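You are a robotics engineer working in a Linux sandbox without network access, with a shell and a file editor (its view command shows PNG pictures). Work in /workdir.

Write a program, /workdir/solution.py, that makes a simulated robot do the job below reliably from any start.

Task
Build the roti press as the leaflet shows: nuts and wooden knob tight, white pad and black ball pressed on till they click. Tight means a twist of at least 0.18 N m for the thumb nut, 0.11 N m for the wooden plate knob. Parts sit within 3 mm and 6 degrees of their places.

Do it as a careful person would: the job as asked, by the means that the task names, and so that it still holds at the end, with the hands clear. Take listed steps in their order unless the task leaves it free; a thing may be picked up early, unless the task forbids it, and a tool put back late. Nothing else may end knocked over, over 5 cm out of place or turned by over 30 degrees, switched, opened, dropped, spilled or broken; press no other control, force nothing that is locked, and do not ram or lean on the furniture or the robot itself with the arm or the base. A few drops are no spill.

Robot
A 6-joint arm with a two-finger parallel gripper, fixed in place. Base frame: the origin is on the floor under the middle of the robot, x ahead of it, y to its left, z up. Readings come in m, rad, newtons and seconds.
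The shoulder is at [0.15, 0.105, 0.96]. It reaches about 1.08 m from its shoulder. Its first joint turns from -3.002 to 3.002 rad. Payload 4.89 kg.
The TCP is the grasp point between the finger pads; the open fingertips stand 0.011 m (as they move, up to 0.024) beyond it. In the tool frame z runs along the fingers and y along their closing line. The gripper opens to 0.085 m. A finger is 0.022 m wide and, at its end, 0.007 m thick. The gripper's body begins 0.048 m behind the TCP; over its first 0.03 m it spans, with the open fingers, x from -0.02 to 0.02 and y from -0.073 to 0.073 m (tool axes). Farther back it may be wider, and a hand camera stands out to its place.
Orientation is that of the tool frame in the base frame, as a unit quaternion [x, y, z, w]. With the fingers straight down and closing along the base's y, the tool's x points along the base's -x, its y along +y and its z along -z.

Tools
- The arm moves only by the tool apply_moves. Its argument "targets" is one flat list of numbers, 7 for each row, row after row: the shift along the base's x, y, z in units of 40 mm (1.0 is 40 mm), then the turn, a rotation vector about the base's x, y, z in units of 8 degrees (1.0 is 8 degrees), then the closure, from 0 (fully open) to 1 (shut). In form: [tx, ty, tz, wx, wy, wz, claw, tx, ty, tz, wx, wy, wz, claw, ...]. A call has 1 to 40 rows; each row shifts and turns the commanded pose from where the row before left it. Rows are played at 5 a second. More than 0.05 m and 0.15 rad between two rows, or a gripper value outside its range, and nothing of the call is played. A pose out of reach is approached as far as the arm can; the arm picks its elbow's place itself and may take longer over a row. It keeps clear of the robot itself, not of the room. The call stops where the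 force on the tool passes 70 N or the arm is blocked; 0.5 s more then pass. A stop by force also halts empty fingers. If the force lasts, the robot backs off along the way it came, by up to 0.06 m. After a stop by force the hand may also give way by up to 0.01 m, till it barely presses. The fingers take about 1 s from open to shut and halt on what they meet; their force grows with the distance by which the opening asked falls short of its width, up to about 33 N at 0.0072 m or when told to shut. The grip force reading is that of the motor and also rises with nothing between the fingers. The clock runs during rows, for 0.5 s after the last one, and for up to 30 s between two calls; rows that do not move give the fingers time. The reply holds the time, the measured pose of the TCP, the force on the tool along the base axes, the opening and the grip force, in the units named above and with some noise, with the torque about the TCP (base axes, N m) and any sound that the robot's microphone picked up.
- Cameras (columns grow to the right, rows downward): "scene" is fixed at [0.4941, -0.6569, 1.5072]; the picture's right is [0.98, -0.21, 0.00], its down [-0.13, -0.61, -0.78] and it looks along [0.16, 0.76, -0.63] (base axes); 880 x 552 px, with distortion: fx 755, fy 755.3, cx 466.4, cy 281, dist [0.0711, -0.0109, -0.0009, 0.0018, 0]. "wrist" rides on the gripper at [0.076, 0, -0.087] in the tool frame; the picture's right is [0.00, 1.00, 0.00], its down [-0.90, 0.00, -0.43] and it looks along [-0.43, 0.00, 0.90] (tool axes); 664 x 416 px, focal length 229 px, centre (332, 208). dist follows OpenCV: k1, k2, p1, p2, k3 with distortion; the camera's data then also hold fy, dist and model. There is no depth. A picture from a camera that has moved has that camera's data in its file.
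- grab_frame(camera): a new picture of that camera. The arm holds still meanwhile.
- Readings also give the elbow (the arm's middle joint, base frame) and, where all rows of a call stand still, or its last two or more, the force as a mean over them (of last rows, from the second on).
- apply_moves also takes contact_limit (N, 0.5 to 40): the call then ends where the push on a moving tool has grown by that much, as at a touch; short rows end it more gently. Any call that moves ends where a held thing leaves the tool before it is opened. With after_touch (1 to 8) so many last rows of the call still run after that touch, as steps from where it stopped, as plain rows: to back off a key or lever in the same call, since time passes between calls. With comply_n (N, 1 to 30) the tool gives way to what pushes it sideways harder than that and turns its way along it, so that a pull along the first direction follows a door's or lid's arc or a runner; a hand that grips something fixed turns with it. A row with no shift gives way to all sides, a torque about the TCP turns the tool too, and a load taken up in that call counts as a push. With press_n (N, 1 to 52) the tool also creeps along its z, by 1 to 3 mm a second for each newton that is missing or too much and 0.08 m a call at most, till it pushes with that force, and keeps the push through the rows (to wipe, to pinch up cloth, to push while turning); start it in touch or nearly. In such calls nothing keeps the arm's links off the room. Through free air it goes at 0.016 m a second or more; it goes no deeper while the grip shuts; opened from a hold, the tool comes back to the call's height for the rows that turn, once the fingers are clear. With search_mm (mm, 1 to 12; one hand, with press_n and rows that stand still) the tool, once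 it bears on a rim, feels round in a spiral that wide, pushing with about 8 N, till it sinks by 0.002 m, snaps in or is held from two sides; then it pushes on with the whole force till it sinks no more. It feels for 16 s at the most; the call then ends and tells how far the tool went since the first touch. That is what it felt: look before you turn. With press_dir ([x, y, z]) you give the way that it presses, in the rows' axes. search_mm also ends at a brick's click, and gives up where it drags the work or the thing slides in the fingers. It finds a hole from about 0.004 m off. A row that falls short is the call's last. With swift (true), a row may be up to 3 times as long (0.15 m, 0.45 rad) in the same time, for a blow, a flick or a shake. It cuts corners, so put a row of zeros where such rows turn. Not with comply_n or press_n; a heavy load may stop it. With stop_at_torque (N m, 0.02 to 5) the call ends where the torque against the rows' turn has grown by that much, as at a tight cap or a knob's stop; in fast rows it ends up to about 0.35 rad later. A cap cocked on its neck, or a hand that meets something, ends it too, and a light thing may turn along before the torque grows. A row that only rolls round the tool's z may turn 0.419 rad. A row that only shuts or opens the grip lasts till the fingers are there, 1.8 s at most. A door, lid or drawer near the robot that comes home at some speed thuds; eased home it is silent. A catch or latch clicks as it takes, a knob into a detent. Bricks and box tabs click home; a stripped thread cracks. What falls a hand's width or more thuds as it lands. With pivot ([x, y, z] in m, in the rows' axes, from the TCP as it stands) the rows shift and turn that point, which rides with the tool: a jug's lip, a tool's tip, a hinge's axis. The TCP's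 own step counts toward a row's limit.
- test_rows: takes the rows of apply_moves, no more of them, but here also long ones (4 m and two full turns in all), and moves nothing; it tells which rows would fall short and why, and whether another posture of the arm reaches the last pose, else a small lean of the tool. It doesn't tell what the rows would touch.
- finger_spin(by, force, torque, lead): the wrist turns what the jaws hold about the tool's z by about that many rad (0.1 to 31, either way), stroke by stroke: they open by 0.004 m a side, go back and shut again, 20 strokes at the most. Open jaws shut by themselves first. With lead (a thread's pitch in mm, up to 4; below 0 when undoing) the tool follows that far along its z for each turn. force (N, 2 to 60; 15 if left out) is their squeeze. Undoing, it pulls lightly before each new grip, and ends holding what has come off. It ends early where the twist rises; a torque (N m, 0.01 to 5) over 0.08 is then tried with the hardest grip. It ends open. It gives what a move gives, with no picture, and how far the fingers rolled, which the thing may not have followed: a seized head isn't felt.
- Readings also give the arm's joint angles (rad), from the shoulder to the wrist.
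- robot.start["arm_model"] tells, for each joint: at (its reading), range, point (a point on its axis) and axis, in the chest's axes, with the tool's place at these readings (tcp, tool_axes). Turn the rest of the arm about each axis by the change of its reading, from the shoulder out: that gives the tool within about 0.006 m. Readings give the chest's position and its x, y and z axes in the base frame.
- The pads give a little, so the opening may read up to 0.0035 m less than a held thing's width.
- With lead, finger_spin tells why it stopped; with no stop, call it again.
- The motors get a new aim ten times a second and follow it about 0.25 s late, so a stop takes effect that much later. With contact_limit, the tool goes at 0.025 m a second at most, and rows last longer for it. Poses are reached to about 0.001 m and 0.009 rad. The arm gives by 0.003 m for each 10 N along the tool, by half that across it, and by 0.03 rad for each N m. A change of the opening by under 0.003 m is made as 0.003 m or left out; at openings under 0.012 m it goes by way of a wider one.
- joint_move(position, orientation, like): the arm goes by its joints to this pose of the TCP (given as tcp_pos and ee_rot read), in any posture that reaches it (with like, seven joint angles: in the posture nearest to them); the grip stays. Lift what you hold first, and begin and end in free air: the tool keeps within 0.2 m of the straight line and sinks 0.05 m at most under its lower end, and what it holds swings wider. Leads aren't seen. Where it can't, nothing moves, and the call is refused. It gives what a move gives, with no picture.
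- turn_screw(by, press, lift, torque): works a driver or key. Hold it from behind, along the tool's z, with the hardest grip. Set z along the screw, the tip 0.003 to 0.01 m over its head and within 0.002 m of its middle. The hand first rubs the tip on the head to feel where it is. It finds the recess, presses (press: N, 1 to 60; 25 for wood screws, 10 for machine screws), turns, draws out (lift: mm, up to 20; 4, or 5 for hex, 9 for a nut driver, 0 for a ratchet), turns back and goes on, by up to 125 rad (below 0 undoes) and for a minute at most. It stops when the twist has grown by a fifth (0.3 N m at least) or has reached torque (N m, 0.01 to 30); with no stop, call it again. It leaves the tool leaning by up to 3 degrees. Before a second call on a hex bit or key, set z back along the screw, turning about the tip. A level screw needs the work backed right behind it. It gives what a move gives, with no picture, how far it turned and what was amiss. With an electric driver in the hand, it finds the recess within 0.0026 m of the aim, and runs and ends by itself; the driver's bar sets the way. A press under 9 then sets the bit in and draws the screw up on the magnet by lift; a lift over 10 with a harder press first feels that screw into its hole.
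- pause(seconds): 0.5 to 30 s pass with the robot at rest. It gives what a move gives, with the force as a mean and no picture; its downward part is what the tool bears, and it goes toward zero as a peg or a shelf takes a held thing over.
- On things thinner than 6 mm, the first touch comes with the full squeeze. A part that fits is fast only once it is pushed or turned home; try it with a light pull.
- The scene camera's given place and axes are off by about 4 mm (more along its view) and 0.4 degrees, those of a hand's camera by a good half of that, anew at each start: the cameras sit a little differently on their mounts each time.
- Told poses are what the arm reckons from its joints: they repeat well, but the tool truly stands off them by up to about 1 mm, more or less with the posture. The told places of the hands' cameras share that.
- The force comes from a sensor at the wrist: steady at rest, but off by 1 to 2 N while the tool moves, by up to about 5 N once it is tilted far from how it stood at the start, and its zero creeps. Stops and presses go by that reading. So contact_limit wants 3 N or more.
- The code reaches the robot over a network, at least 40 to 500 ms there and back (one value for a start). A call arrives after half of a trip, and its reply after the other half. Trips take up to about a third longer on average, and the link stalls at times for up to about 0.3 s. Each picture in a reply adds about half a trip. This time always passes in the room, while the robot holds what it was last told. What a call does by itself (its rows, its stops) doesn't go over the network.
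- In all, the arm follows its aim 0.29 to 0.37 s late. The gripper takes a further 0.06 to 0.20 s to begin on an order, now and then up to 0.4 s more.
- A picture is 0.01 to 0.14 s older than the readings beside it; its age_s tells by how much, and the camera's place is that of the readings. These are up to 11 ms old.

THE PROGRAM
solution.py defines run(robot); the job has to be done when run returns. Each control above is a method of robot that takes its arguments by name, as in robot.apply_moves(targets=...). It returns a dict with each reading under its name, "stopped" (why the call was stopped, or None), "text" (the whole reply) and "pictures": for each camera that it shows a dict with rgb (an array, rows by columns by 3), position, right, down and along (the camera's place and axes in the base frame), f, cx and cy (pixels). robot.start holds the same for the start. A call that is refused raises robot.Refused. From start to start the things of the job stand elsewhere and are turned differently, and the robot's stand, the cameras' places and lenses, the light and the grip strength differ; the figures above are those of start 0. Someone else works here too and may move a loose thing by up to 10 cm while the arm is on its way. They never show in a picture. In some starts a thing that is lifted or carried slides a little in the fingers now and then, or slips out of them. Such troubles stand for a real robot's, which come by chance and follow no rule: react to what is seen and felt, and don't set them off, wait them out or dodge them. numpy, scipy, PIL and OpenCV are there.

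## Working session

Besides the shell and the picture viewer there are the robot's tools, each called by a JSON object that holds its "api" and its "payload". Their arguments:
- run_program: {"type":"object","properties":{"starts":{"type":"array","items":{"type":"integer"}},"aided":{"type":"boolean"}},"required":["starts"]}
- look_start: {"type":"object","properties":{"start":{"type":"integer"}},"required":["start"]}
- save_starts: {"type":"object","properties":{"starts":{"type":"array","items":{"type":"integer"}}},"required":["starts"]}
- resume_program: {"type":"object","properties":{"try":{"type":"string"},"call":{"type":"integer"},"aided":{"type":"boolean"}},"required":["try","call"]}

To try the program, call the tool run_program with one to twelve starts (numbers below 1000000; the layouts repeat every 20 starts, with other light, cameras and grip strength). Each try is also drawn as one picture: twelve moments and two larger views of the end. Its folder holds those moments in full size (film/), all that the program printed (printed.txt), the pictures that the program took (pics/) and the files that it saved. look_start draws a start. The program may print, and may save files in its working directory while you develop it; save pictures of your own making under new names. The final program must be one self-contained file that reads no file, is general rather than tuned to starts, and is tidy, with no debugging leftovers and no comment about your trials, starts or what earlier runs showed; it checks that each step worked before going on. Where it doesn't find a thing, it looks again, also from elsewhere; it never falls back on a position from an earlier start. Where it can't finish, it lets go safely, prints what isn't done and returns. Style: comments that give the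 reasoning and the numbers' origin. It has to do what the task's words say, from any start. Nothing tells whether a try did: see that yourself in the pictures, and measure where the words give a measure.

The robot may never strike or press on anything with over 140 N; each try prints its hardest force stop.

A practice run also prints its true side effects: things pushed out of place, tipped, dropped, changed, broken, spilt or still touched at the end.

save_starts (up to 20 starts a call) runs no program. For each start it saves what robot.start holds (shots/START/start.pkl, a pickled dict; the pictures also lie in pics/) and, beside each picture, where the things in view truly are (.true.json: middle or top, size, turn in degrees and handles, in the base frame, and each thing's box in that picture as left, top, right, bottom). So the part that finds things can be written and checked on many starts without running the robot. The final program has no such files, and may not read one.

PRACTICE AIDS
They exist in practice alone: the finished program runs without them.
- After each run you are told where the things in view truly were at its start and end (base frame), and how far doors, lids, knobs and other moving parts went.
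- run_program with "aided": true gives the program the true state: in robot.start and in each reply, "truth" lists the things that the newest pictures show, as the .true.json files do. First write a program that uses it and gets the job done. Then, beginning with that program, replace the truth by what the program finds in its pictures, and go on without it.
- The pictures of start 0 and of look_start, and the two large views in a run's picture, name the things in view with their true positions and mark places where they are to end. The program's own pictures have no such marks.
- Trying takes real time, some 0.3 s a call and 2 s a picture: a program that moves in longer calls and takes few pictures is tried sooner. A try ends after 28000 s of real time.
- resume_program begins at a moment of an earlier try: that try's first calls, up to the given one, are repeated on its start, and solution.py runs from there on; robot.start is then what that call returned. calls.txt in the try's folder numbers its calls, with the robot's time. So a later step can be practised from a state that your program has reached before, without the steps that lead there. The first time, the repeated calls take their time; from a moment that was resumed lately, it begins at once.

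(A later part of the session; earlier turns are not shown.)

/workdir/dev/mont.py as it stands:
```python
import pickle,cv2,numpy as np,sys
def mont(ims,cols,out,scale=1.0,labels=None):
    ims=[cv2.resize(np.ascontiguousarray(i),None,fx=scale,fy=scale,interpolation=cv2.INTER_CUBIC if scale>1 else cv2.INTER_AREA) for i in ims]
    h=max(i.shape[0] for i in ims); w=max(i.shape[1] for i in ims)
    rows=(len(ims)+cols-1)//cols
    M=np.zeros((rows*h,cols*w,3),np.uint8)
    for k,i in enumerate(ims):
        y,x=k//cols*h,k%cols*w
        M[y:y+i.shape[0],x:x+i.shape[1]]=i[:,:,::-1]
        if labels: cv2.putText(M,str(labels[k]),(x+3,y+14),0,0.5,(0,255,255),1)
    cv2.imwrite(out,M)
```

```bash
cd /workdir; cat src/20_models.py src/30_view.py
```

```text
# ---------------------------------------------------------------- the kit and the hand
# Sizes are in mm, measured in close pictures of the parts.  Each part's origin is the middle of
# its underside as it stands in the finished press; x runs along the press, towards the long studs.

BOARD_TOP = 32      # the blocks stand on it
DISC_TOP = 45       # the lower press plate
AXLE_X = 110        # middle of each pair of blocks, from the middle of the base
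BLOCK_Y = 50
HOLE_X = 16         # stud (outer) and plain pin (inner), from the middle of a block
LOW_H, TALL_H, CAP_H = 21, 49, 13
STUD_OVER_CAP = 10
TRAY_FLOOR = 4 * MM


def base_shape():
    """Edges are rounded, so they show about 1 mm under the faces they bound."""
    shape = Shape(3)
    shape.box(-155, 155, -85, 85, 0, 30.6, lines=False).loop(oblong(-155, 155, -84.8, 84.8, 30.6))
    shape.lathe([(75, 30), (75, 44)], lines=False).loop(circle(75, 44, 96))
    for end, block in ((-1, LOW_H), (1, TALL_H)):
        top = BOARD_TOP + block + CAP_H + STUD_OVER_CAP - 1
        for y in (-BLOCK_Y, BLOCK_Y):
            # The shanks mirror the wood; only the threaded heads and the pins' tips stand out.
            shape.lathe([(3, top - 10), (3, top)], end * (AXLE_X + HOLE_X), y, 16)
            shape.lathe([(2.8, 30), (2.8, top - 10)], end * (AXLE_X + HOLE_X), y, 8, lines=False)
            shape.lathe([(2.8, 30), (2.8, top - 12), (1.7, top - 9)], end * (AXLE_X - HOLE_X), y, 8, lines=False)
            shape.hole(end * (AXLE_X - HOLE_X), y, top - 8.9, 1.7)
    return shape


def block_shape(height):
    shape = Shape().box(-25.9, 25.9, -9.9, 9.9, 0, height)
    for x in (-1, 1):
        shape.hole(x * HOLE_X, 0, height, 3.3).line((x * 5.3, -10, height), (x * 5.3, 10, height))
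    return shape


def cap_shape():
    shape = Shape().box(-25.7, 25.7, -9.7, 9.7, 0, CAP_H)
    for x in (-1, 1):
        shape.hole(x * HOLE_X, 0, CAP_H, 3.4)
    return shape


def plate_shape():
    shape = Shape(3).lathe([(75, 0), (75, 7)], sides=64)
    shape.box(18.5, 61, -6, 6, 7, 27).box(-99.5, -18.5, -6, 6, 7, 27).box(-106, -68.6, -15.4, 15.4, 2, 12.4)
    shape.roller(-AXLE_X, 9, 7.9, -37.5, 37.5).roller(-AXLE_X, 9, 4.9, -59, 59)
    return shape.lathe([(3, 7), (3, 17)], sides=16).lathe([(2.3, 7), (2.3, 17)], 0, -50.5, 16)


def lever_shape():
    shape = Shape(3).box(-134, 106, -6.5, 6.5, 0, 15)
    shape.roller(AXLE_X, 8.5, 7.5, -38, 38).roller(AXLE_X, 8.5, 4.9, -59, 59)
    return shape.lathe([(3.7, 15), (3.7, 25)], -122, 0, 16)


def nut_shape():
    return Shape().lathe([(7, 0), (7, 6)], lines=False).lathe([(12.9, 6), (12.9, 15)]).hole(0, 0, 15, 2.85)


def knob_shape():
    return Shape().lathe([(8, 0), (8, 15.5)]).lathe([(14, 15.5), (14, 26.5), (10, 31)])


def pad_shape():
    return Shape().lathe([(12, 0), (12, 20)])


def ball_shape():
    return Shape().lathe([(9, 0), (9, 9)]).lathe([(11, 9), (14.6, 16), (14.6, 28), (8, 34.5)])


# The hand camera in tool axes, as the robot's description gives it.
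CAMERA_ON_TOOL = pose((0.07575, 0, -0.087), Rotation.from_euler("YZ", (-25.57, 90), degrees=True).as_rotvec())


def finger_reach(opening):
    """How far the fingertips stand beyond the TCP: they swing on 57.5 mm links, 11 mm when open."""
    return np.sqrt(0.0575 ** 2 - (opening / 2 - 0.0055) ** 2) - 0.033


def hand_shape(opening):
    """The fingers and their links as the hand camera sees them."""
    half, tip = opening / 2 / MM, finger_reach(opening) / MM
    shape = Shape()
    for s in (1, -1):
        shape.loft([oblong(-11, 11, s * half, s * (half + 7), tip),
                    oblong(-11, 11, s * half, s * (half + 19), tip - 38)], lines=False)
        shape.loft([oblong(-20, 20, s * (half - 1), s * (half + 40), tip - 38),
                    oblong(-20, 20, 0, s * 75, -70)], lines=False)
    return shape


# ---------------------------------------------------------------- pictures

class View:
    """One picture with its camera.  'mount' corrects the told place of the camera."""

    def __init__(self, picture, mount=None, opening=None):
        axes = np.array([picture[k] for k in ("right", "down", "along")], float).T
        self.told = pose(picture["position"], Rotation.from_matrix(axes).as_rotvec())
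        self.set_mount(np.eye(4) if mount is None else mount)
        self.focal = np.array([picture["f"], picture.get("fy", picture["f"])], float)
        # The told centre counts from the picture's corner, array indices from the first pixel's middle.
        self.centre = np.array([picture["cx"], picture["cy"]], float) - 0.5
        self.dist = np.array(picture.get("dist", np.zeros(5)), float)
        self.rgb = np.asarray(picture["rgb"], np.float32)
        self.smooth = cv2.GaussianBlur(self.rgb, (0, 0), 0.6)
        self.slope = [cv2.Scharr(self.smooth, -1, dx, 1 - dx) / 32 for dx in (1, 0)]
        self.opening = opening
        self.clear = np.zeros(self.rgb.shape[:2], bool)
        self.clear[3:-3, 3:-3] = True
        if opening is not None:
            self.tool = self.told @ inverse(CAMERA_ON_TOOL)
            self.clear &= ~self.outline(hand_shape(opening), self.tool, grow=2)

    def set_mount(self, mount):
        self.pose = self.told @ mount
        self.eye = self.pose[:3, 3]

    def project(self, points, camera=None):
        camera = self.pose if camera is None else camera
        local = (np.asarray(points, float) - camera[:3, 3]) @ camera[:3, :3]
        depth = np.maximum(local[..., 2], 5 * MM)
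        x, y = local[..., 0] / depth, local[..., 1] / depth
        if self.dist.any():
            k1, k2, p1, p2, k3 = self.dist
            r2 = np.minimum(x * x + y * y, 3.0)   # the lens formula folds back far outside the picture
            scale = 1 + r2 * (k1 + r2 * (k2 + r2 * k3))
            x, y = (x * scale + 2 * p1 * x * y + p2 * (r2 + 2 * x * x),
                    y * scale + 2 * p2 * x * y + p1 * (r2 + 2 * y * y))
        return np.stack([x, y], -1) * self.focal + self.centre

    def on_level(self, pixels, height):
        """Where the rays through these pixels meet a level plane."""
        xy = (np.asarray(pixels, float).reshape(-1, 1, 2) - self.centre) / self.focal
        xy = cv2.undistortPoints(xy, np.eye(3), self.dist).reshape(-1, 2)
        rays = np.c_[xy, np.ones(len(xy))] @ self.pose[:3, :3].T
        return self.eye + rays * ((height - self.eye[2]) / np.minimum(rays[:, 2], -0.02))[:, None]

    def pixel_size(self, point):
        return np.linalg.norm(point - self.eye) / self.focal[0]

    def pick(self, image, pixels):
        """The image's values at the nearest pixels; off the picture, those of its border."""
        at = np.rint(pixels).astype(int)
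        return image[at[..., 1].clip(0, image.shape[0] - 1), at[..., 0].clip(0, image.shape[1] - 1)]

    def outline(self, shape, T, grow=0):
        """The pixels that a shape covers."""
        mask = np.zeros(self.rgb.shape[:2], np.uint8)
        for corners in shape.corners:
            hull = cv2.convexHull((self.project(apply(T, corners)).clip(-3e4, 3e4) * 8).astype(np.int32))
            cv2.fillConvexPoly(mask, hull, 1, shift=3)
        if grow:
            mask = cv2.dilate(mask, np.ones((2 * grow + 1, 2 * grow + 1), np.uint8))
        return mask > 0

    def edges(self, shape, T, others=(), masked=True):
        """A shape's edge points in sight: in its own axes, as pixels, and the way across each edge."""
        own, along = shape.edges(apply(inverse(T), self.eye))
        points = apply(T, own)
        pixels = self.project(points)
        keep = self.pick(self.clear, pixels) if masked else np.ones(len(own), bool)
        for other, place in others:
            back = inverse(place)
            keep &= ~other.hides(apply(back, self.eye), apply(back, points))
        step = self.project(apply(T, own + 0.1 * MM * along)) - pixels
        return own[keep], pixels[keep], unit(step[keep, ::-1] * [1, -1])

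    def contrast(self, pixels, across):
        """How sharply the colour changes across an edge there, as a share of the brightness per pixel."""
        def sample(image):
            flat_map = pixels.reshape(len(pixels), -1, 2).astype(np.float32)
            found = cv2.remap(image, flat_map, None, cv2.INTER_CUBIC, borderMode=cv2.BORDER_REPLICATE)
            return found.reshape(pixels.shape[:-1] + (3,))

        change = sample(self.slope[0]) * across[..., :1] + sample(self.slope[1]) * across[..., 1:]
        return np.linalg.norm(change, axis=-1), sample(self.smooth).mean(-1)

    def match(self, pixels, across, reach):
        """For each edge point: how far across it the picture's edge lies (px), and a weight 0..1."""
        steps = np.arange(-reach - 0.5, reach + 0.6, 0.5)
        change, light = self.contrast(pixels[:, None] + steps[:, None] * across[:, None], across[:, None])
        before, here, after = change[:, :-2], change[:, 1:-1], change[:, 2:]
        peaks = np.where((here > before) & (here >= after), here, 0)
        best = (peaks * np.exp(-0.5 * (steps[1:-1] / reach) ** 2)).argmax(1)
        before, here, after, peak = (a[np.arange(len(best)), best] for a in (before, here, after, peaks))
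        offset = steps[best + 1] + 0.25 * (after - before) / np.maximum(2 * here - before - after, 1e-6)
        # Grain and wood pattern stay under about 3 % a pixel; the parts' edges reach 10 % and more.
        share = peak / (light[np.arange(len(best)), best + 1] + 20)
        return np.where(peak > 0, offset, 0), np.clip((share - 0.025) / 0.08, 0, 1)


def adjust(scene, spreads, reaches=(3, 2, 1.5, 1.5), masked=True):
    """Finds the numbers x for which the shapes' edges fall on those in the pictures.

    scene(x) lists (view, camera pose, shape, pose, hiding things); 'spreads' are the sizes that
    the numbers are expected to have.  Returns x and the share of the edges that were found.
    """
    spreads = np.asarray(spreads, float)
    x, support = np.zeros(len(spreads)), 0.0
    for reach in reaches:
        matches = []
        for view, camera, shape, T, others in scene(x):
            view.pose, view.eye = camera, camera[:3, 3]
            own, pixels, across = view.edges(shape, T, others, masked)
            offset, weight = view.match(pixels, across, reach) if len(own) else np.zeros((2, 0))
            matches.append((own, pixels + offset[:, None] * across, across, weight))
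        weight = np.concatenate([m[3] for m in matches])
        if len(weight) < 8:
            return x, 0.0

        def misses(x):
            return np.concatenate([np.sum((view.project(apply(T, own), camera) - seen) * across, 1)
                                   for (view, camera, _, T, _), (own, seen, across, _) in zip(scene(x), matches)])

        miss = misses(x)
        slopes = np.array([(misses(x + d) - miss) / 1e-3 for d in np.diag(spreads) * 1e-3]).T
        step = np.zeros(len(x))
        for _ in range(4):
            # Neighbouring points err alike, so each counts as if it were good to 1 px only.
            trust = weight / (1 + ((miss + slopes @ step) / (0.3 * reach)) ** 2)
            step = -np.linalg.solve(slopes.T @ (slopes * trust[:, None]) + np.eye(len(x)),
                                    slopes.T @ (trust * miss) + x / spreads)
        x = x + step * spreads
        support = np.mean(np.minimum(2 * weight, 1) * (np.abs(miss + slopes @ step) < 0.9))
    return x, support
```

```bash
cd /workdir; cat src/50_arm.py dev/lib.py dev/exp1.py; cat solution.py; cat dev/tr.sh
```

```text
# ---------------------------------------------------------------- the arm

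def pointing(at, facing, lean=0.0):
    """A tool pose with the fingers down, the camera looking along 'facing', the tips leant that way."""
    return pose(at, Rotation.from_euler("ZY", (facing, np.pi - lean)).as_rotvec())


def facing_of(tool):
    return np.arctan2(-tool[0, 1], tool[1, 1])


class Arm:
    """Moves, grips and pictures, all in the frame of the hand camera's told places."""

    FIRST_AXIS = np.array([0.06, 0.0, 0.96])   # from the arm's model: the first joint, at shoulder height
    SIDE, WRIST, HAND = 0.1333, 0.0997, 0.242  # offset of the wrist beside the arm, its link, wrist to TCP
    STRETCH = 0.8145                           # upper arm and forearm together are 0.817 m
    ROLL = 172 * DEG                           # the last joint ends at 175 degrees

    def __init__(self, robot):
        self.robot = robot
        self.claw = 0.0
        self.mount = np.eye(4)
        self.offset = np.zeros(3)
        self.note(robot.start)

    def note(self, reply):
        self.reply = reply
        self.told = pose(reply["tcp_pos"], Rotation.from_quat(reply["ee_rot"]).as_rotvec())
        self.opening = reply["gripper_width"]
        self.force = np.array(reply.get("mean force", reply["contact_force"]), float)
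        return reply

    @property
    def tool(self):
        return shifted(self.told, self.offset)

    def posture(self, tool):
        """For a tool pose: the first joint, the last joint, and the wrist's place at the forearm's end."""
        centre = tool[:3, 3] - self.HAND * tool[:3, 2] - self.FIRST_AXIS
        swing = np.arctan2(centre[1], centre[0]) - np.arcsin(min(1, self.SIDE / np.hypot(*centre[:2])))
        left = heading(swing + np.pi / 2)
        link = unit(np.cross(left, tool[:3, 2]))
        roll = np.arctan2(np.cross(link, tool[:3, 0]) @ tool[:3, 2], link @ tool[:3, 0])
        return swing, roll, centre + self.WRIST * link - self.SIDE * left + self.FIRST_AXIS

    def reaches(self, tool, spare=0.0):
        _, roll, wrist = self.posture(tool)
        return abs(roll) < self.ROLL and 0.15 < np.linalg.norm(wrist - self.FIRST_AXIS) < self.STRETCH - spare

    def rows(self, stations, step):
        """Rows through tool poses, turning the way round that the last joint allows."""
        rows, here = [], self.tool
        for there in stations:
            (swing0, roll0, _), (swing1, roll1, _) = self.posture(here), self.posture(there)
            spin = (swing1 - roll1) - (swing0 - roll0)
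            rest = turn_between(flat((0, 0, 0), spin) @ here, there)
            shift = there[:3, 3] - here[:3, 3]
            count = int(max(np.linalg.norm(shift) / step, (abs(spin) + np.linalg.norm(rest)) / 0.14)) + 1
            turns = [pose(turn=rest * k / count) @ flat((0, 0, 0), spin * k / count) for k in range(count + 1)]
            rows += [np.r_[shift / count / 0.04, turn_between(a, b) / (8 * DEG), self.claw]
                     for a, b in zip(turns, turns[1:])]
            here = there
        return rows

    def still(self, count):
        return [np.r_[np.zeros(6), self.claw]] * count

    def play(self, rows, **options):
        """Plays rows, 40 to a call; returns why they were stopped, or None."""
        for first in range(0, len(rows), 40):
            targets = [float(v) for row in rows[first:first + 40] for v in row]
            if self.note(self.robot.apply_moves(targets=targets, **options))["stopped"]:
                return self.reply["stopped"]
        return None

    def move(self, *stations, step=0.04, rest=3, **options):
        """Three still rows let the arm, which follows 0.35 s late, come to rest."""
        return self.play(self.rows(stations, step) + self.still(rest), **options)

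    def settle(self, target, within=0.35 * MM, tries=4):
        """The joints stick within about 0.7 mm of their aim, so the aim is nudged by what is missing."""
        for _ in range(tries):
            if (np.linalg.norm((target - self.tool)[:2, 3]) < within
                    and np.linalg.norm(turn_between(self.tool, target)) < 0.3 * DEG):
                return
            self.move(target, rest=1)

    def grip(self, opening):
        self.claw = float(np.clip(1 - opening / 0.085, 0, 1))
        self.play(self.still(1))

    def look(self):
        view = View(self.robot.grab_frame(camera="wrist")["pictures"]["wrist"], self.mount, self.opening)
        self.offset = (view.tool - self.told)[:3, 3]
        return view
import sys,os,glob,pickle,time,json
for f in sorted(glob.glob('/workdir/src/*.py')): exec(compile(open(f).read(),f,'exec'))
sys.path.insert(0,'/workdir/dev')
from mont import mont
np.set_printoptions(precision=2,suppress=True,linewidth=200)
def overlay(v,items,pad=12,scale=3,size=None,masked=False,box=None):
    P=np.vstack([v.edges(S,T,masked=masked)[1] for S,T in items]+[np.zeros((0,2))])
    if box is None:
        lo=np.clip(P.min(0)-pad,0,np.array(v.rgb.shape[1::-1])-20).astype(int); hi=np.maximum(np.minimum(P.max(0)+pad,v.rgb.shape[1::-1]).astype(int),lo+20)
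    else: lo,hi=np.array(box[:2]),np.array(box[2:])
    im=v.rgb[lo[1]:hi[1],lo[0]:hi[0]]; im=(255*(im/255)**0.7).astype(np.uint8)
    if size: scale=min(size[0]/im.shape[1],size[1]/im.shape[0])
    im=cv2.resize(im,None,fx=scale,fy=scale,interpolation=cv2.INTER_CUBIC)
    for p in P.clip(-5e3,5e3): cv2.circle(im,tuple(np.rint(((p-lo+.5)*scale-.5)*4).astype(int)),3,(0,255,0),-1,cv2.LINE_AA,2)
    return im
def fmt(T): return '[%.1f %.1f %.1f | %.1f t%.1f]'%(*(T[:3,3]*1e3),np.degrees(yaw_of(T)),np.degrees(tilt_of(T)))
class Spy:
    """logs every call to trace.txt and keeps the pictures' readings"""
    def __init__(s,robot):
        s.r=robot; s.start=robot.start; s.Refused=robot.Refused; s.f=open('trace.txt','w'); s.n=0; s.last=robot.start; s.truth=robot.start.get('truth'); s.meta={}
    def __getattr__(s,name):
        def call(**kw):
            t=time.time(); r=getattr(s.r,name)(**kw); s.n+=1
            if r.get('truth'): s.truth=r['truth']
            k={a:(round(b,3) if isinstance(b,float) else b) for a,b in kw.items() if a!='targets'}
            if 'targets' in kw:
                a=np.array(kw['targets']).reshape(-1,7); k['d']='%d:%s/%s/c%.2f'%(len(a),a[:,:3].sum(0)*40,a[:,3:6].sum(0)*8,a[-1,6])
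            if 'tcp_pos' in r:
                s.last=r
                ex=[l for l in r['text'].split('\n') if not l.startswith(('t:','tcp_pos','ee_rot','contact_force','wrist_torque','gripper_','joint angles','elbow','chest','joints allow','mean force'))]
                print('#%d'%s.n,name[:6],k,'t%.0f'%r['t'],np.array(r['tcp_pos'])*1e3,'F',np.array(r.get('mean force',r['contact_force'])),'M',np.array(r['wrist_torque']),'w%.1f/%.0f'%(r['gripper_width']*1e3,r['gripper_force']),*ex,file=s.f,flush=True)
            else:
                print('#%d'%s.n,name,k,file=s.f,flush=True)
                s.meta[s.n]=dict(opening=s.last['gripper_width'],tcp=s.last['tcp_pos'],q=s.last['ee_rot'],truth=r.get('truth'))
                json.dump(s.meta,open('meta.json','w'))
            return r
        return call
    def log(s,*a): print('   ',*a,file=s.f,flush=True)
def loadview(run,n,mount=None,cam='wrist'):
    p=f'{run}/pics/{n:03d}_{cam}'; c=json.load(open(p+'.json')); c['rgb']=cv2.imread(p+'.png')[:,:,::-1].copy()
    if cam!='wrist': return View(c)
    return View(c,mount,json.load(open(run+'/meta.json'))[str(n)]['opening'] if n else 0.0853)
exec(open('/workdir/dev/lib.py').read())
def refine(S,T,views,sp,others=(),reaches=(4,3,2,1.5,1.5)):
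    sp=np.array(sp,float)*[MM,MM,MM,DEG,DEG,DEG]+1e-9
    x,s=adjust(lambda x:[(v,v.pose,S,T@pose(x[:3],x[3:]),others) for v in views],sp,reaches)
    return T@pose(x[:3],x[3:]),s
class X:
    def __init__(s,robot):
        s.r=Spy(robot); s.a=Arm(s.r); s.a.mount=np.load('/workdir/dev/mount4.npy'); s.B=flat([0.48095,0.32456,0.740],-44.14*DEG); s.BS=base_shape()
        if s.a.reply['gripper_force']>5: s.a.claw=1.0
    def over(s,tool,z=0.93):
        a=s.a; up=a.tool.copy(); up[2,3]=max(z,up[2,3]); mid=tool.copy(); mid[2,3]=max(z,mid[2,3]); a.move(up,mid,tool)
    def pick(s,S,T,H,width,facing,depth,at=(0,0,0),margin=0.012):
        a=s.a; a.claw=1-(width+margin)/0.085
        s.over(pointing(apply(T,at)*[1,1,0]+[0,0,T[2,3]+H+0.05],yaw_of(T)+facing)); v=a.look()
        T,sup=refine(S,T,[v],(4,4,0,0,0,5),reaches=(8,5,3,2,1.5,1.5)); s.r.log('part',fmt(T),sup)
        G=pointing(apply(T,at)*[1,1,0]+[0,0,T[2,3]+H-depth+finger_reach(width)],yaw_of(T)+facing)
        a.move(shifted(G,(0,0,0.025))); a.move(G,contact_limit=8,rest=0); a.settle(G); a.grip(0); a.play(a.still(3))
        v=a.look(); T,sup=refine(S,T,[v],(2,2,0,0,0,3)); s.r.log('gripped',fmt(T),sup)
        s.hold=inverse(v.tool)@T; s.S=S; s.r.log('hold',s.hold[:3,3]*1e3)
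        a.move(shifted(a.tool,(0,0,0.03)))
    def aim(s,seat,above,err=(0,0,0)):
        a=s.a; G=s.B@seat@inverse(s.hold); s.over(shifted(G,(0,0,above+0.03)),G[2,3]+above+0.05); v=a.look()
        T,sup=refine(s.S,v.tool@s.hold,[v],(1,1,1,1,1,1)); h=inverse(v.tool)@T; s.r.log('hold',h[:3,3]*1e3,np.degrees(turn_between(s.hold,h)),sup)
        T,sup=refine(s.S,v.tool@s.hold,[v],(1,1,0,0,0,1)); s.hold=inverse(v.tool)@T; s.r.log('hold',s.hold[:3,3]*1e3)
        s.B,sup=refine(s.BS,s.B,[v],(1,1,0.3,0,0,0.2),[(s.S,T)]); s.r.log('base',fmt(s.B),sup)
        G=shifted(s.B@seat@inverse(s.hold),err); P=shifted(G,(0,0,above+0.003)); a.move(P); a.settle(P); s.G=G; s.where(); return G
    def where(s): s.r.log('off seat',(s.a.tool-s.G)[:3,3]*1e3,np.degrees(turn_between(s.G,s.a.tool)))
    def truth(s,name,k=0):
        s.a.robot.grab_frame(camera='scene')
        L=[t for t in s.r.truth if t['name']==name and t['foot_top_z'][0]<0.75 and abs(t['centre'][0]-0.505)>0.003]
        t=L[k]; return flat([t['centre'][0]-0.0005,t['centre'][1]-0.001,t['foot_top_z'][0]],t['yaw']*DEG)
    def leave(s,seat,w):
        a=s.a; a.grip(w); a.move(shifted(a.tool,(0,0,0.06))); v=a.look()
        T,q=refine(s.S,s.B@seat,[v],(2,2,1,1,1,2)); s.r.log('placed',fmt(inverse(s.B)@T),q)
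    def drop(s,G,limit=6,search=True):
        a=s.a; a.move(shifted(G,(0,0,-0.003)),contact_limit=limit,rest=0); s.where()
        if search and (a.tool-G)[2,3]>0.003:
            a.play(a.still(5),press_n=10,search_mm=3); s.where()
            if (a.tool-G)[2,3]>0.003: a.play(a.still(5),press_n=10,search_mm=3); s.where()
def seat(x,y,z,yaw=0): return flat(np.array([x,y,z])*MM,yaw)
exec(open('/workdir/dev/exp1.py').read())
def spin(x,tq):
    a=x.a
    for k in range(5):
        r=a.note(x.r.finger_spin(by=31.0,torque=tq,lead=1.0)); x.where()
        if r['stopped'] or 'twist' in r['text']: break
def probe(x,tq):
    a=x.a; a.grip(0); a.play(a.still(4)); a.look()
    a.play([np.r_[0,0,0,0,0,-0.1,1]]*25,stop_at_torque=tq); x.where(); a.play(a.still(4)); a.look()
def run(robot):
    x=X(robot); a=x.a; S=block_shape(49); x.B=flat([0.4812,0.3246,0.740],-44.1*DEG)
    a.claw=0.55; a.move(shifted(a.tool,(0,0,0.05)))
    x.pick(knob_shape(),flat([.5858,-.0022,0.744],0.3),0.031,0.028,0,0.015)
    st=seat(0,-50.5,52,0.3+44*DEG); G=x.aim(st,0.010); x.drop(G,limit=4,search=False); spin(x,0.17); probe(x,0.17); x.leave(st,0.04)
    x.pick(pad_shape(),flat([.5342,.0563,0.744],0.5),0.020,0.024,0,0.012)
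    st=seat(0,0,52,0); G=x.aim(st,0.010); x.drop(G,limit=4,search=False)
    a.play(a.still(10),press_n=12); x.where(); a.play(a.still(10),press_n=20); x.where(); a.play(a.still(10),press_n=30); x.where(); a.look()
    a.move(shifted(a.tool,(0,0,0.002)),contact_limit=4); x.where(); x.leave(st,0.034)
    for (px,py,yaw),y in (((.7436,.1764,-81.3),50),((.8715,.255,35),-50)):
        x.pick(S,flat([px,py,0.744 if y>0 else 0.74],yaw*DEG),0.049,0.020,0,0.018)
        st=seat(110,y,32); G=x.aim(st,0.072); x.drop(G); x.leave(st,0.03)
    x.pick(lever_shape(),flat([.2834,.4898,0.744],49.5*DEG),0.015,0.013,0,0.012,at=(0.022,0,0),margin=0.016)
    st=seat(0,0,73); G=x.aim(st,0.025); x.drop(G,search=False); x.leave(st,0.025)
    for (px,py,pz,yaw),y in (((.6144,.1445,.744,120),50),((.5045,.137,.74,132),-50)):
        x.pick(cap_shape(),flat([px,py,pz],yaw*DEG),0.013,0.020,0 if y>0 else np.pi,0.0045,at=(0,0,0),margin=0.008)
        st=seat(110,y,81,np.pi if y>0 else 0); G=x.aim(st,0.023); x.drop(G); x.leave(st,0.03)
    for (px,py),y,err in (((.7769,.0613),50,(0.002,0,0)),((.8315,.082),-50,(0.0,0.0013,0))):
        x.pick(nut_shape(),flat([px,py,0.744],0.5),0.015,0.026,0,0.010)
        st=seat(126,y,94,0.5+44*DEG); G=x.aim(st,0.010,err); x.drop(G,limit=4,search=False)
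        if (a.tool-G)[2,3]>0.007: a.play(a.still(5),press_n=8,search_mm=3); x.where()
        spin(x,0.27); probe(x,0.27); x.leave(st,0.036)
    x.pick(ball_shape(),flat([.6372,-.0613,0.744],0.3),0.0345,0.029,0,0.02)
    st=seat(-122,0,88,np.pi/2); G=x.aim(st,0.010); x.drop(G,limit=4,search=False)
    a.play(a.still(10),press_n=25,search_mm=3); x.where(); a.look()
    a.move(shifted(a.tool,(0,0,0.002)),contact_limit=4); x.where(); x.leave(st,0.04)
    for yaw in (0,0.8,1.6):
        a.move(pointing((0.48,0.326,0.93),yaw)); a.look()
    a.move(pointing((0.45,0.29,0.90),0.8,0.5)); a.look()
#!/bin/bash
# compact trace of the last run (or $1)
R=${1:-$(ls -d /workdir/runs/* | tail -1)}
grep -v grab_frame $R/trace.txt | sed -e "s/'//g" -e 's/  */ /g' -e 's/apply_ //' | cut -c1-${W:-400}
```

```bash
cd /workdir; ls runs/007_start4 runs/007_start4/film; ls runs/007_start4/pics | grep png | tr '\n' ' '; W=330 bash dev/tr.sh | sed -n 1,75p
```

```text
runs/007_start4:
calls.txt
film
film.png
meta.json
pics
printed.txt
solution.py
trace.txt

runs/007_start4/film:
00_36s.png
01_59s.png
02_86s.png
03_109s.png
04_140s.png
05_176s.png
06_273s.png
07_474s.png
08_641s.png
09_794s.png
10_1058s.png
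11_1354s.png
177_wrist.png 184_wrist.png 187_wrist.png 199_wrist.png 202_wrist.png 205_wrist.png 207_wrist.png 216_wrist.png 220_wrist.png 230_wrist.png 234_wrist.png 236_wrist.png 246_wrist.png 249_wrist.png 257_wrist.png 259_wrist.png 269_wrist.png 272_wrist.png 281_wrist.png 283_wrist.png 288_wrist.png 292_wrist.png 301_wrist.png 303_wrist.png 308_wrist.png 311_wrist.png 323_wrist.png 325_wrist.png 335_wrist.png 338_wrist.png 350_wrist.png 352_wrist.png 361_wrist.png 364_wrist.png 378_wrist.png 381_wrist.png 384_wrist.png 386_wrist.png 391_wrist.png 394_wrist.png 408_wrist.png 411_wrist.png 415_wrist.png 417_wrist.png 422_wrist.png 425_wrist.png 433_wrist.png 437_wrist.png 439_wrist.png 441_wrist.png 443_wrist.png 445_wrist.png #1 {d: 5:[ 0. 0. 50.]/[0. 0. 0.]/c0.55} t386 [730.9 22. 858.9] F [-0.12 0.07 -0.14] M [ 0.01 -0.02 -0.03] w38.4/0
#2 {d: 12:[-145.1 -24.2 -33.9]/[ 0. -0. -11.63]/c0.53} t389 [585.7 -2.1 825.3] F [ 0.74 0.06 -0.04] M [-0.02 0. 0.01] w41.2/0
 part [585.3 -2.2 744.0 | 17.1 t0.0] 0.6544506922937261
#4 {d: 4:[ 0.45 0.71 -16.31]/[-0.11 -0.02 0.04]/c0.53} t391 [586.1 -1.7 808.7] F [ 0.19 -0.09 0.46] M [-0.01 -0.05 0.01] w41.2/0
#5 {contact_limit: 8, d: 1:[ 0.05 0.31 -24.71]/[-0.11 -0.02 0.04]/c0.53} t393 [586.1 -1.1 784.2] F [0. 0. 0.4] M [ 0. -0.03 0.03] w41.2/0
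#6 {d: 2:[ 0.05 -0.29 -0.21]/[0.32 0.16 0.04]/c0.53} t394 [586.1 -1.2 784.1] F [-0.1 -0.1 0.1] M [ 0. -0.03 0.01] w41.2/0
#7 {d: 1:[0. 0. 0.]/[0. 0. 0.]/c1.00} t395 [586.1 -1.2 784.4] F [-0.06 -0.05 0.74] M [-0.01 0.01 0.02] w27.5/36
#8 {d: 3:[0. 0. 0.]/[0. 0. 0.]/c1.00} t397 [586.1 -1.2 784.4] F [ 0.01 -0.04 0.91] M [-0.03 -0.01 0.01] w27.5/36
 gripped [585.2 -1.9 744.0 | 17.0 t0.0] 0.7890612688671717
 hold [ 0.13 0.02 40.09]
#10 {d: 4:[ 0. 0. 30.]/[0. 0. 0.]/c1.00} t398 [586. -1.2 814.2] F [-0.04 0.17 -0.04] M [-0.04 0.04 -0.02] w27.5/36
#11 {d: 15:[-139.09 290.26 58.2 ]/[-0.02 0.1 0.11]/c1.00} t402 [446.5 289. 872.2] F [0.43 0.41 0.15] M [-0.03 0. 0.03] w27.5/36
 hold [ 0.54 0.09 39.97] [-0.15 0.6 -0. ] 0.9030194995808466
 hold [ 0.19 0.01 40.09]
 base [480.6 324.2 740.1 | -44.1 t0.0] 0.6242729445665574
#13 {d: 4:[ -0.01 -0.12 -26.84]/[ 0. -0.02 0.1 ]/c1.00} t404 [446.4 289.1 845.5] F [0.4 0.19 0. ] M [-0.03 -0.01 0.01] w27.5/36
#14 {d: 2:[ 0.09 -0.22 -0.14]/[-0. -0.02 -0.37]/c1.00} t405 [446.4 289.1 845.5] F [-0.2 0.2 0.1] M [-0.01 -0.07 0.02] w27.5/36
 off seat [-0.09 0.22 13.14] [-0. 0.02 -0.1 ]
#15 {contact_limit: 4, d: 1:[ 0.09 -0.22 -16.14]/[ 0. -0.02 0.1 ]/c1.00} t407 [446.6 289.1 838.1] F [ 0.1 -0.1 1.4] M [ 0.01 -0.03 0.02] w27.5/35 stopped in row 1: the force on the tool changed by as much as was asked; the commanded pose now lies on the rows line, as far along as the tool got
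 off seat [0.11 0.22 5.74] [ 0.02 -0.1 -0.1 ]
#16 finger {by: 31.0, torque: 0.17, lead: 1.0} t474 [446. 289.5 836.4] F [0.24 0.26 0.04] M [-0.01 -0.01 0. ] w41.2/0 fingers rolled: 18.326 strokes: 7
 off seat [-0.49 0.62 4.04] [ 0.39 -0.61 -149.73]
#17 finger {by: 31.0, torque: 0.17, lead: 1.0} t540 [445.5 289.2 836.4] F [-0.02 0.2 0.05] M [-0.03 0. -0.02] w41.2/0 fingers rolled: 15.708 strokes: 6
 off seat [-0.99 0.32 4.04] [ 0.26 -0.79 -149.58]
#18 finger {by: 31.0, torque: 0.17, lead: 1.0} t578 [446.2 289.3 836.6] F [ 0.16 -0.01 0.07] M [-0.03 -0.04 0.02] w40.7/0 fingers rolled: 3.665 strokes: 4 stopped: the twist at the wrist rose to the torque asked for
 off seat [-0.29 0.42 4.24] [-0.25 -0.71 -9.67]
#19 {d: 1:[0. 0. 0.]/[0. 0. 0.]/c1.00} t579 [446.2 289.3 836.7] F [0.09 0.03 0.24] M [0. 0.01 0.03] w27.3/36
#20 {d: 4:[0. 0. 0.]/[0. 0. 0.]/c1.00} t581 [446.2 289.3 836.7] F [0.09 0.02 0.36] M [-0.01 -0.04 0.02] w27.3/36
#22 {stop_at_torque: 0.17, d: 25:[0. 0. 0.]/[ 0. 0. -20.]/c1.00} t582 [446.1 289.2 836.7] F [ 0. -0.2 -0.2] M [ 0.03 -0.01 -0.06] w27.3/36 stopped in row 3: the torque grew by the amount asked; the commanded pose is now the measured one
 off seat [-0.35 0.56 4.55] [ -0.27 -0.59 -11.28]
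#23 {d: 4:[0. 0. 0.]/[0. 0. 0.]/c1.00} t584 [446.1 289.2 836.7] F [ 0.01 -0.08 -0.06] M [ 0. -0.01 -0.06] w27.3/36
#25 {d: 1:[0. 0. 0.]/[0. 0. 0.]/c0.53} t586 [446.2 289.2 836.7] F [ 0.06 -0.07 -0.05] M [ 0.02 -0.01 0.01] w39.9/0
#26 {d: 5:[ 0. 0. 60.]/[0. 0. 0.]/c0.53} t588 [445.9 289.2 896.8] F [-0.11 -0.18 -0.07] M [0.02 0.04 0.01] w39.9/0
 placed [-1.4 -51.2 51.6 | 61.2 t0.4] 0.8167243414834845
#28 {d: 14:[ 89.11 -232.08 -82.74]/[ 0.11 0.51 22.8 ]/c0.58} t591 [534.3 57.1 814. ] F [ 0.81 0.02 -0.06] M [-0.01 0.02 0.01] w35.9/0
 part [534.1 56.4 744.0 | 28.9 t0.0] 0.7082070704469311
#30 {d: 4:[ 0.36 0.22 -13. ]/[ 0.08 0.14 -0.06]/c0.58} t593 [535.2 57.4 801. ] F [0.25 0.17 0.45] M [-0.06 0. 0.03] w35.9/0
#31 {contact_limit: 8, d: 1:[ -0.54 -0.08 -25. ]/[-0.03 0.11 -0.06]/c0.58} t595 [534.1 56.9 775.9] F [0.4 0.1 0.4] M [-0.03 0.03 0.03] w35.9/0
#32 {d: 2:[0.56 0.42 0.1 ]/[-0.03 0.11 -0.06]/c0.58} t596 [535.3 57.2 775.8] F [0.1 0.1 0.2] M [-0.02 -0.01 0.01] w35.9/0
#33 {d: 2:[-0.64 0.12 0.2 ]/[ 0.2 -0.3 0.41]/c0.58} t597 [535.2 57.1 775.7] F [-0.2 0. 0. ] M [ 0. -0.06 0. ] w35.9/0
#34 {d: 2:[-0.54 0.22 0.3 ]/[-0.44 -0.11 -0.06]/c0.58} t599 [534.5 58.3 776.5] F [0.2 0. 0.1] M [0.02 0.01 0.03] w35.9/0
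#35 {d: 2:[ 0.16 -0.98 -0.5 ]/[-0.03 0.11 -0.06]/c0.58} t600 [534.6 56.4 776.3] F [ 0.3 -0.1 0.2] M [0.03 0.05 0.01] w35.9/0
#36 {d: 1:[0. 0. 0.]/[0. 0. 0.]/c1.00} t601 [534.7 56.3 776.6] F [0.04 0.11 0.56] M [-0.04 0.02 -0.02] w23.1/36
#37 {d: 3:[0. 0. 0.]/[0. 0. 0.]/c1.00} t602 [534.7 56.3 776.6] F [0.07 0.09 0.72] M [-0.01 -0.01 -0.01] w23.1/36
 gripped [534.5 55.8 744.0 | 28.9 t0.0] 0.8662539337717803
 hold [-0.51 0.04 32.5 ]
#39 {d: 4:[ 0. 0. 30.]/[0. 0. 0.]/c1.00} t604 [534.8 56.3 806.3] F [-0.22 0.05 -0.35] M [ 0.01 -0.01 -0.01] w23.1/36
#40 {d: 16:[-53.93 268.86 58.41]/[ 0.08 0.09 -72.92]/c1.00} t608 [480.2 325.5 864.6] F [0.43 0.19 0.13] M [0. 0.05 0.01] w23.1/36
 hold [-0.86 0.11 32.95] [-0.07 -0.04 -0. ] 0.8448827543596674
 hold [-0.56 0.08 32.5 ]
 base [481.1 324.9 740.0 | -44.1 t0.0] 0.5302740183210745
#42 {d: 4:[ 1.12 0.11 -27.05]/[-0.1 -0.09 0.12]/c1.00} t610 [481.7 325.7 837. ] F [ 0.67 0.12 -0.04] M [-0.01 0.05 0.04] w23.1/36
#43 {d: 2:[-0.38 -0.09 0.55]/[-0.06 0.02 -0.03]/c1.00} t611 [481.7 325.7 838.5] F [ 0.2 0.3 -0.3] M [-0.02 0.02 0.03] w23.1/36
#44 {d: 2:[-0.38 -0.09 -0.95]/[-0.06 0.02 0.12]/c1.00} t612 [480.7 325.3 837.3] F [0.3 0.4 0.2] M [-0.06 0. 0. ] w23.1/35
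#45 {d: 2:[0.62 0.31 0.25]/[-0.06 0.02 0.12]/c1.00} t614 [482. 325.6 837.1] F [0. 0. 0.] M [ 0. -0.02 0.02] w23.1/36
#46 {d: 2:[-0.68 0.01 0.45]/[ 0.39 0.21 -0.5 ]/c1.00} t615 [481. 326.1 837.6] F [ 0.3 0.6 -0.1] M [-0.08 0.02 0. ] w23.1/35
 off seat [-0.32 0.49 13.05] [ 0.06 -0.02 -0.12]
#47 {contact_limit: 4, d: 1:[ 0.32 -0.49 -16.05]/[-0.06 0.02 0.12]/c1.00} t616 [481. 325.9 833.5] F [0.4 0.1 1.1] M [ 0.01 -0.01 0.03] w23.1/36 stopped in row 1: the force on the tool changed by as much as was asked; the commanded pose now lies on the rows line, as far along as the tool got
 off seat [-0.32 0.29 8.95] [ 0.06 -0.02 -0.12]
#48 {press_n: 12, d: 10:[0. 0. 0.]/[0. 0. 0.]/c1.00} t619 [481.1 325.9 833.5] F [-2.11 -0.94 11.41] M [-0.1 0.07 0.01] w23.1/36
 off seat [-0.22 0.29 8.95] [-0.05 0.03 -0.12]
#49 {press_n: 20, d: 10:[0. 0. 0.]/[0. 0. 0.]/c1.00} t622 [481.2 326. 833.4] F [-3.72 -1.52 19.24] M [-0.16 0.16 0. ] w23.1/36
 off seat [-0.12 0.39 8.85] [-0.05 0.03 -0.12]
#50 {press_n: 30, d: 10:[0. 0. 0.]/[0. 0. 0.]/c1.00} t625 [481.3 326.2 833.1] F [-3.62 -1.04 28.56] M [-0.17 0.15 -0.03] w23.1/36
 off seat [-0.02 0.59 8.55] [ 0.01 -0.12 -0.12]
#52 {contact_limit: 4, d: 4:[0. 0. 2.]/[0. 0. 0.]/c1.00} t626 [481.4 326.2 833.2] F [-3.26 -1.13 21.08] M [ 0. -0.01 0.02] w23.1/36 stopped in row 3: the force on the tool changed by as much as was asked; the commanded pose now lies on the rows line, as far along as the tool got
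 off seat [-0.18 0.42 8.76] [ 0.06 -0.02 0.03]
#53 {d: 1:[0. 0. 0.]/[0. 0. 0.]/c0.60} t627 [481.4 326.2 833.2] F [0.22 0.05 0.39] M [-0.01 0. 0.01] w34.0/0
#54 {d: 5:[ 0. 0. 60.]/[0. 0. 0.]/c0.60} t629 [481.2 326.4 892.8] F [-0.37 0.03 -0.14] M [-0.01 -0.03 -0.01] w34.0/0
 placed [-0.1 -1.8 51.9 | -0.1 t0.1] 0.8761194612270777
#56 {d: 15:[ 262.93 -149.31 -49.68]/[ -0.25 -0.1 -37.25]/c0.62} t633 [744.9 177. 842.7] F [ 0.5 -0.13 0.01] M [0.04 0.02 0.02] w31.3/0
 part [743.2 175.6 744.0 | -81.8 t0.0] 0.9615384615384616
#58 {d: 4:[ -1.14 -0.4 -18.58]/[-0.06 -0.25 -0.52]/c0.62} t635 [743.8 176.1 825.1] F [0.29 0.08 0.44] M [-0.01 0. 0.02] w31.3/0
#59 {contact_limit: 8, d: 1:[ -0.04 0.5 -25.98]/[ 0.13 0.5 -0.04]/c0.62} t637 [743.7 177.3 798.4] F [0.1 0.3 0.3] M [-0.04 0. 0.02] w31.3/0
#60 {d: 2:[ 0.06 -0.7 0.72]/[-0.06 -0.25 -0.04]/c0.62} t638 [744.1 176.5 799.5] F [0.3 0.1 0.2] M [-0.01 0.03 0. ] w31.3/0
```

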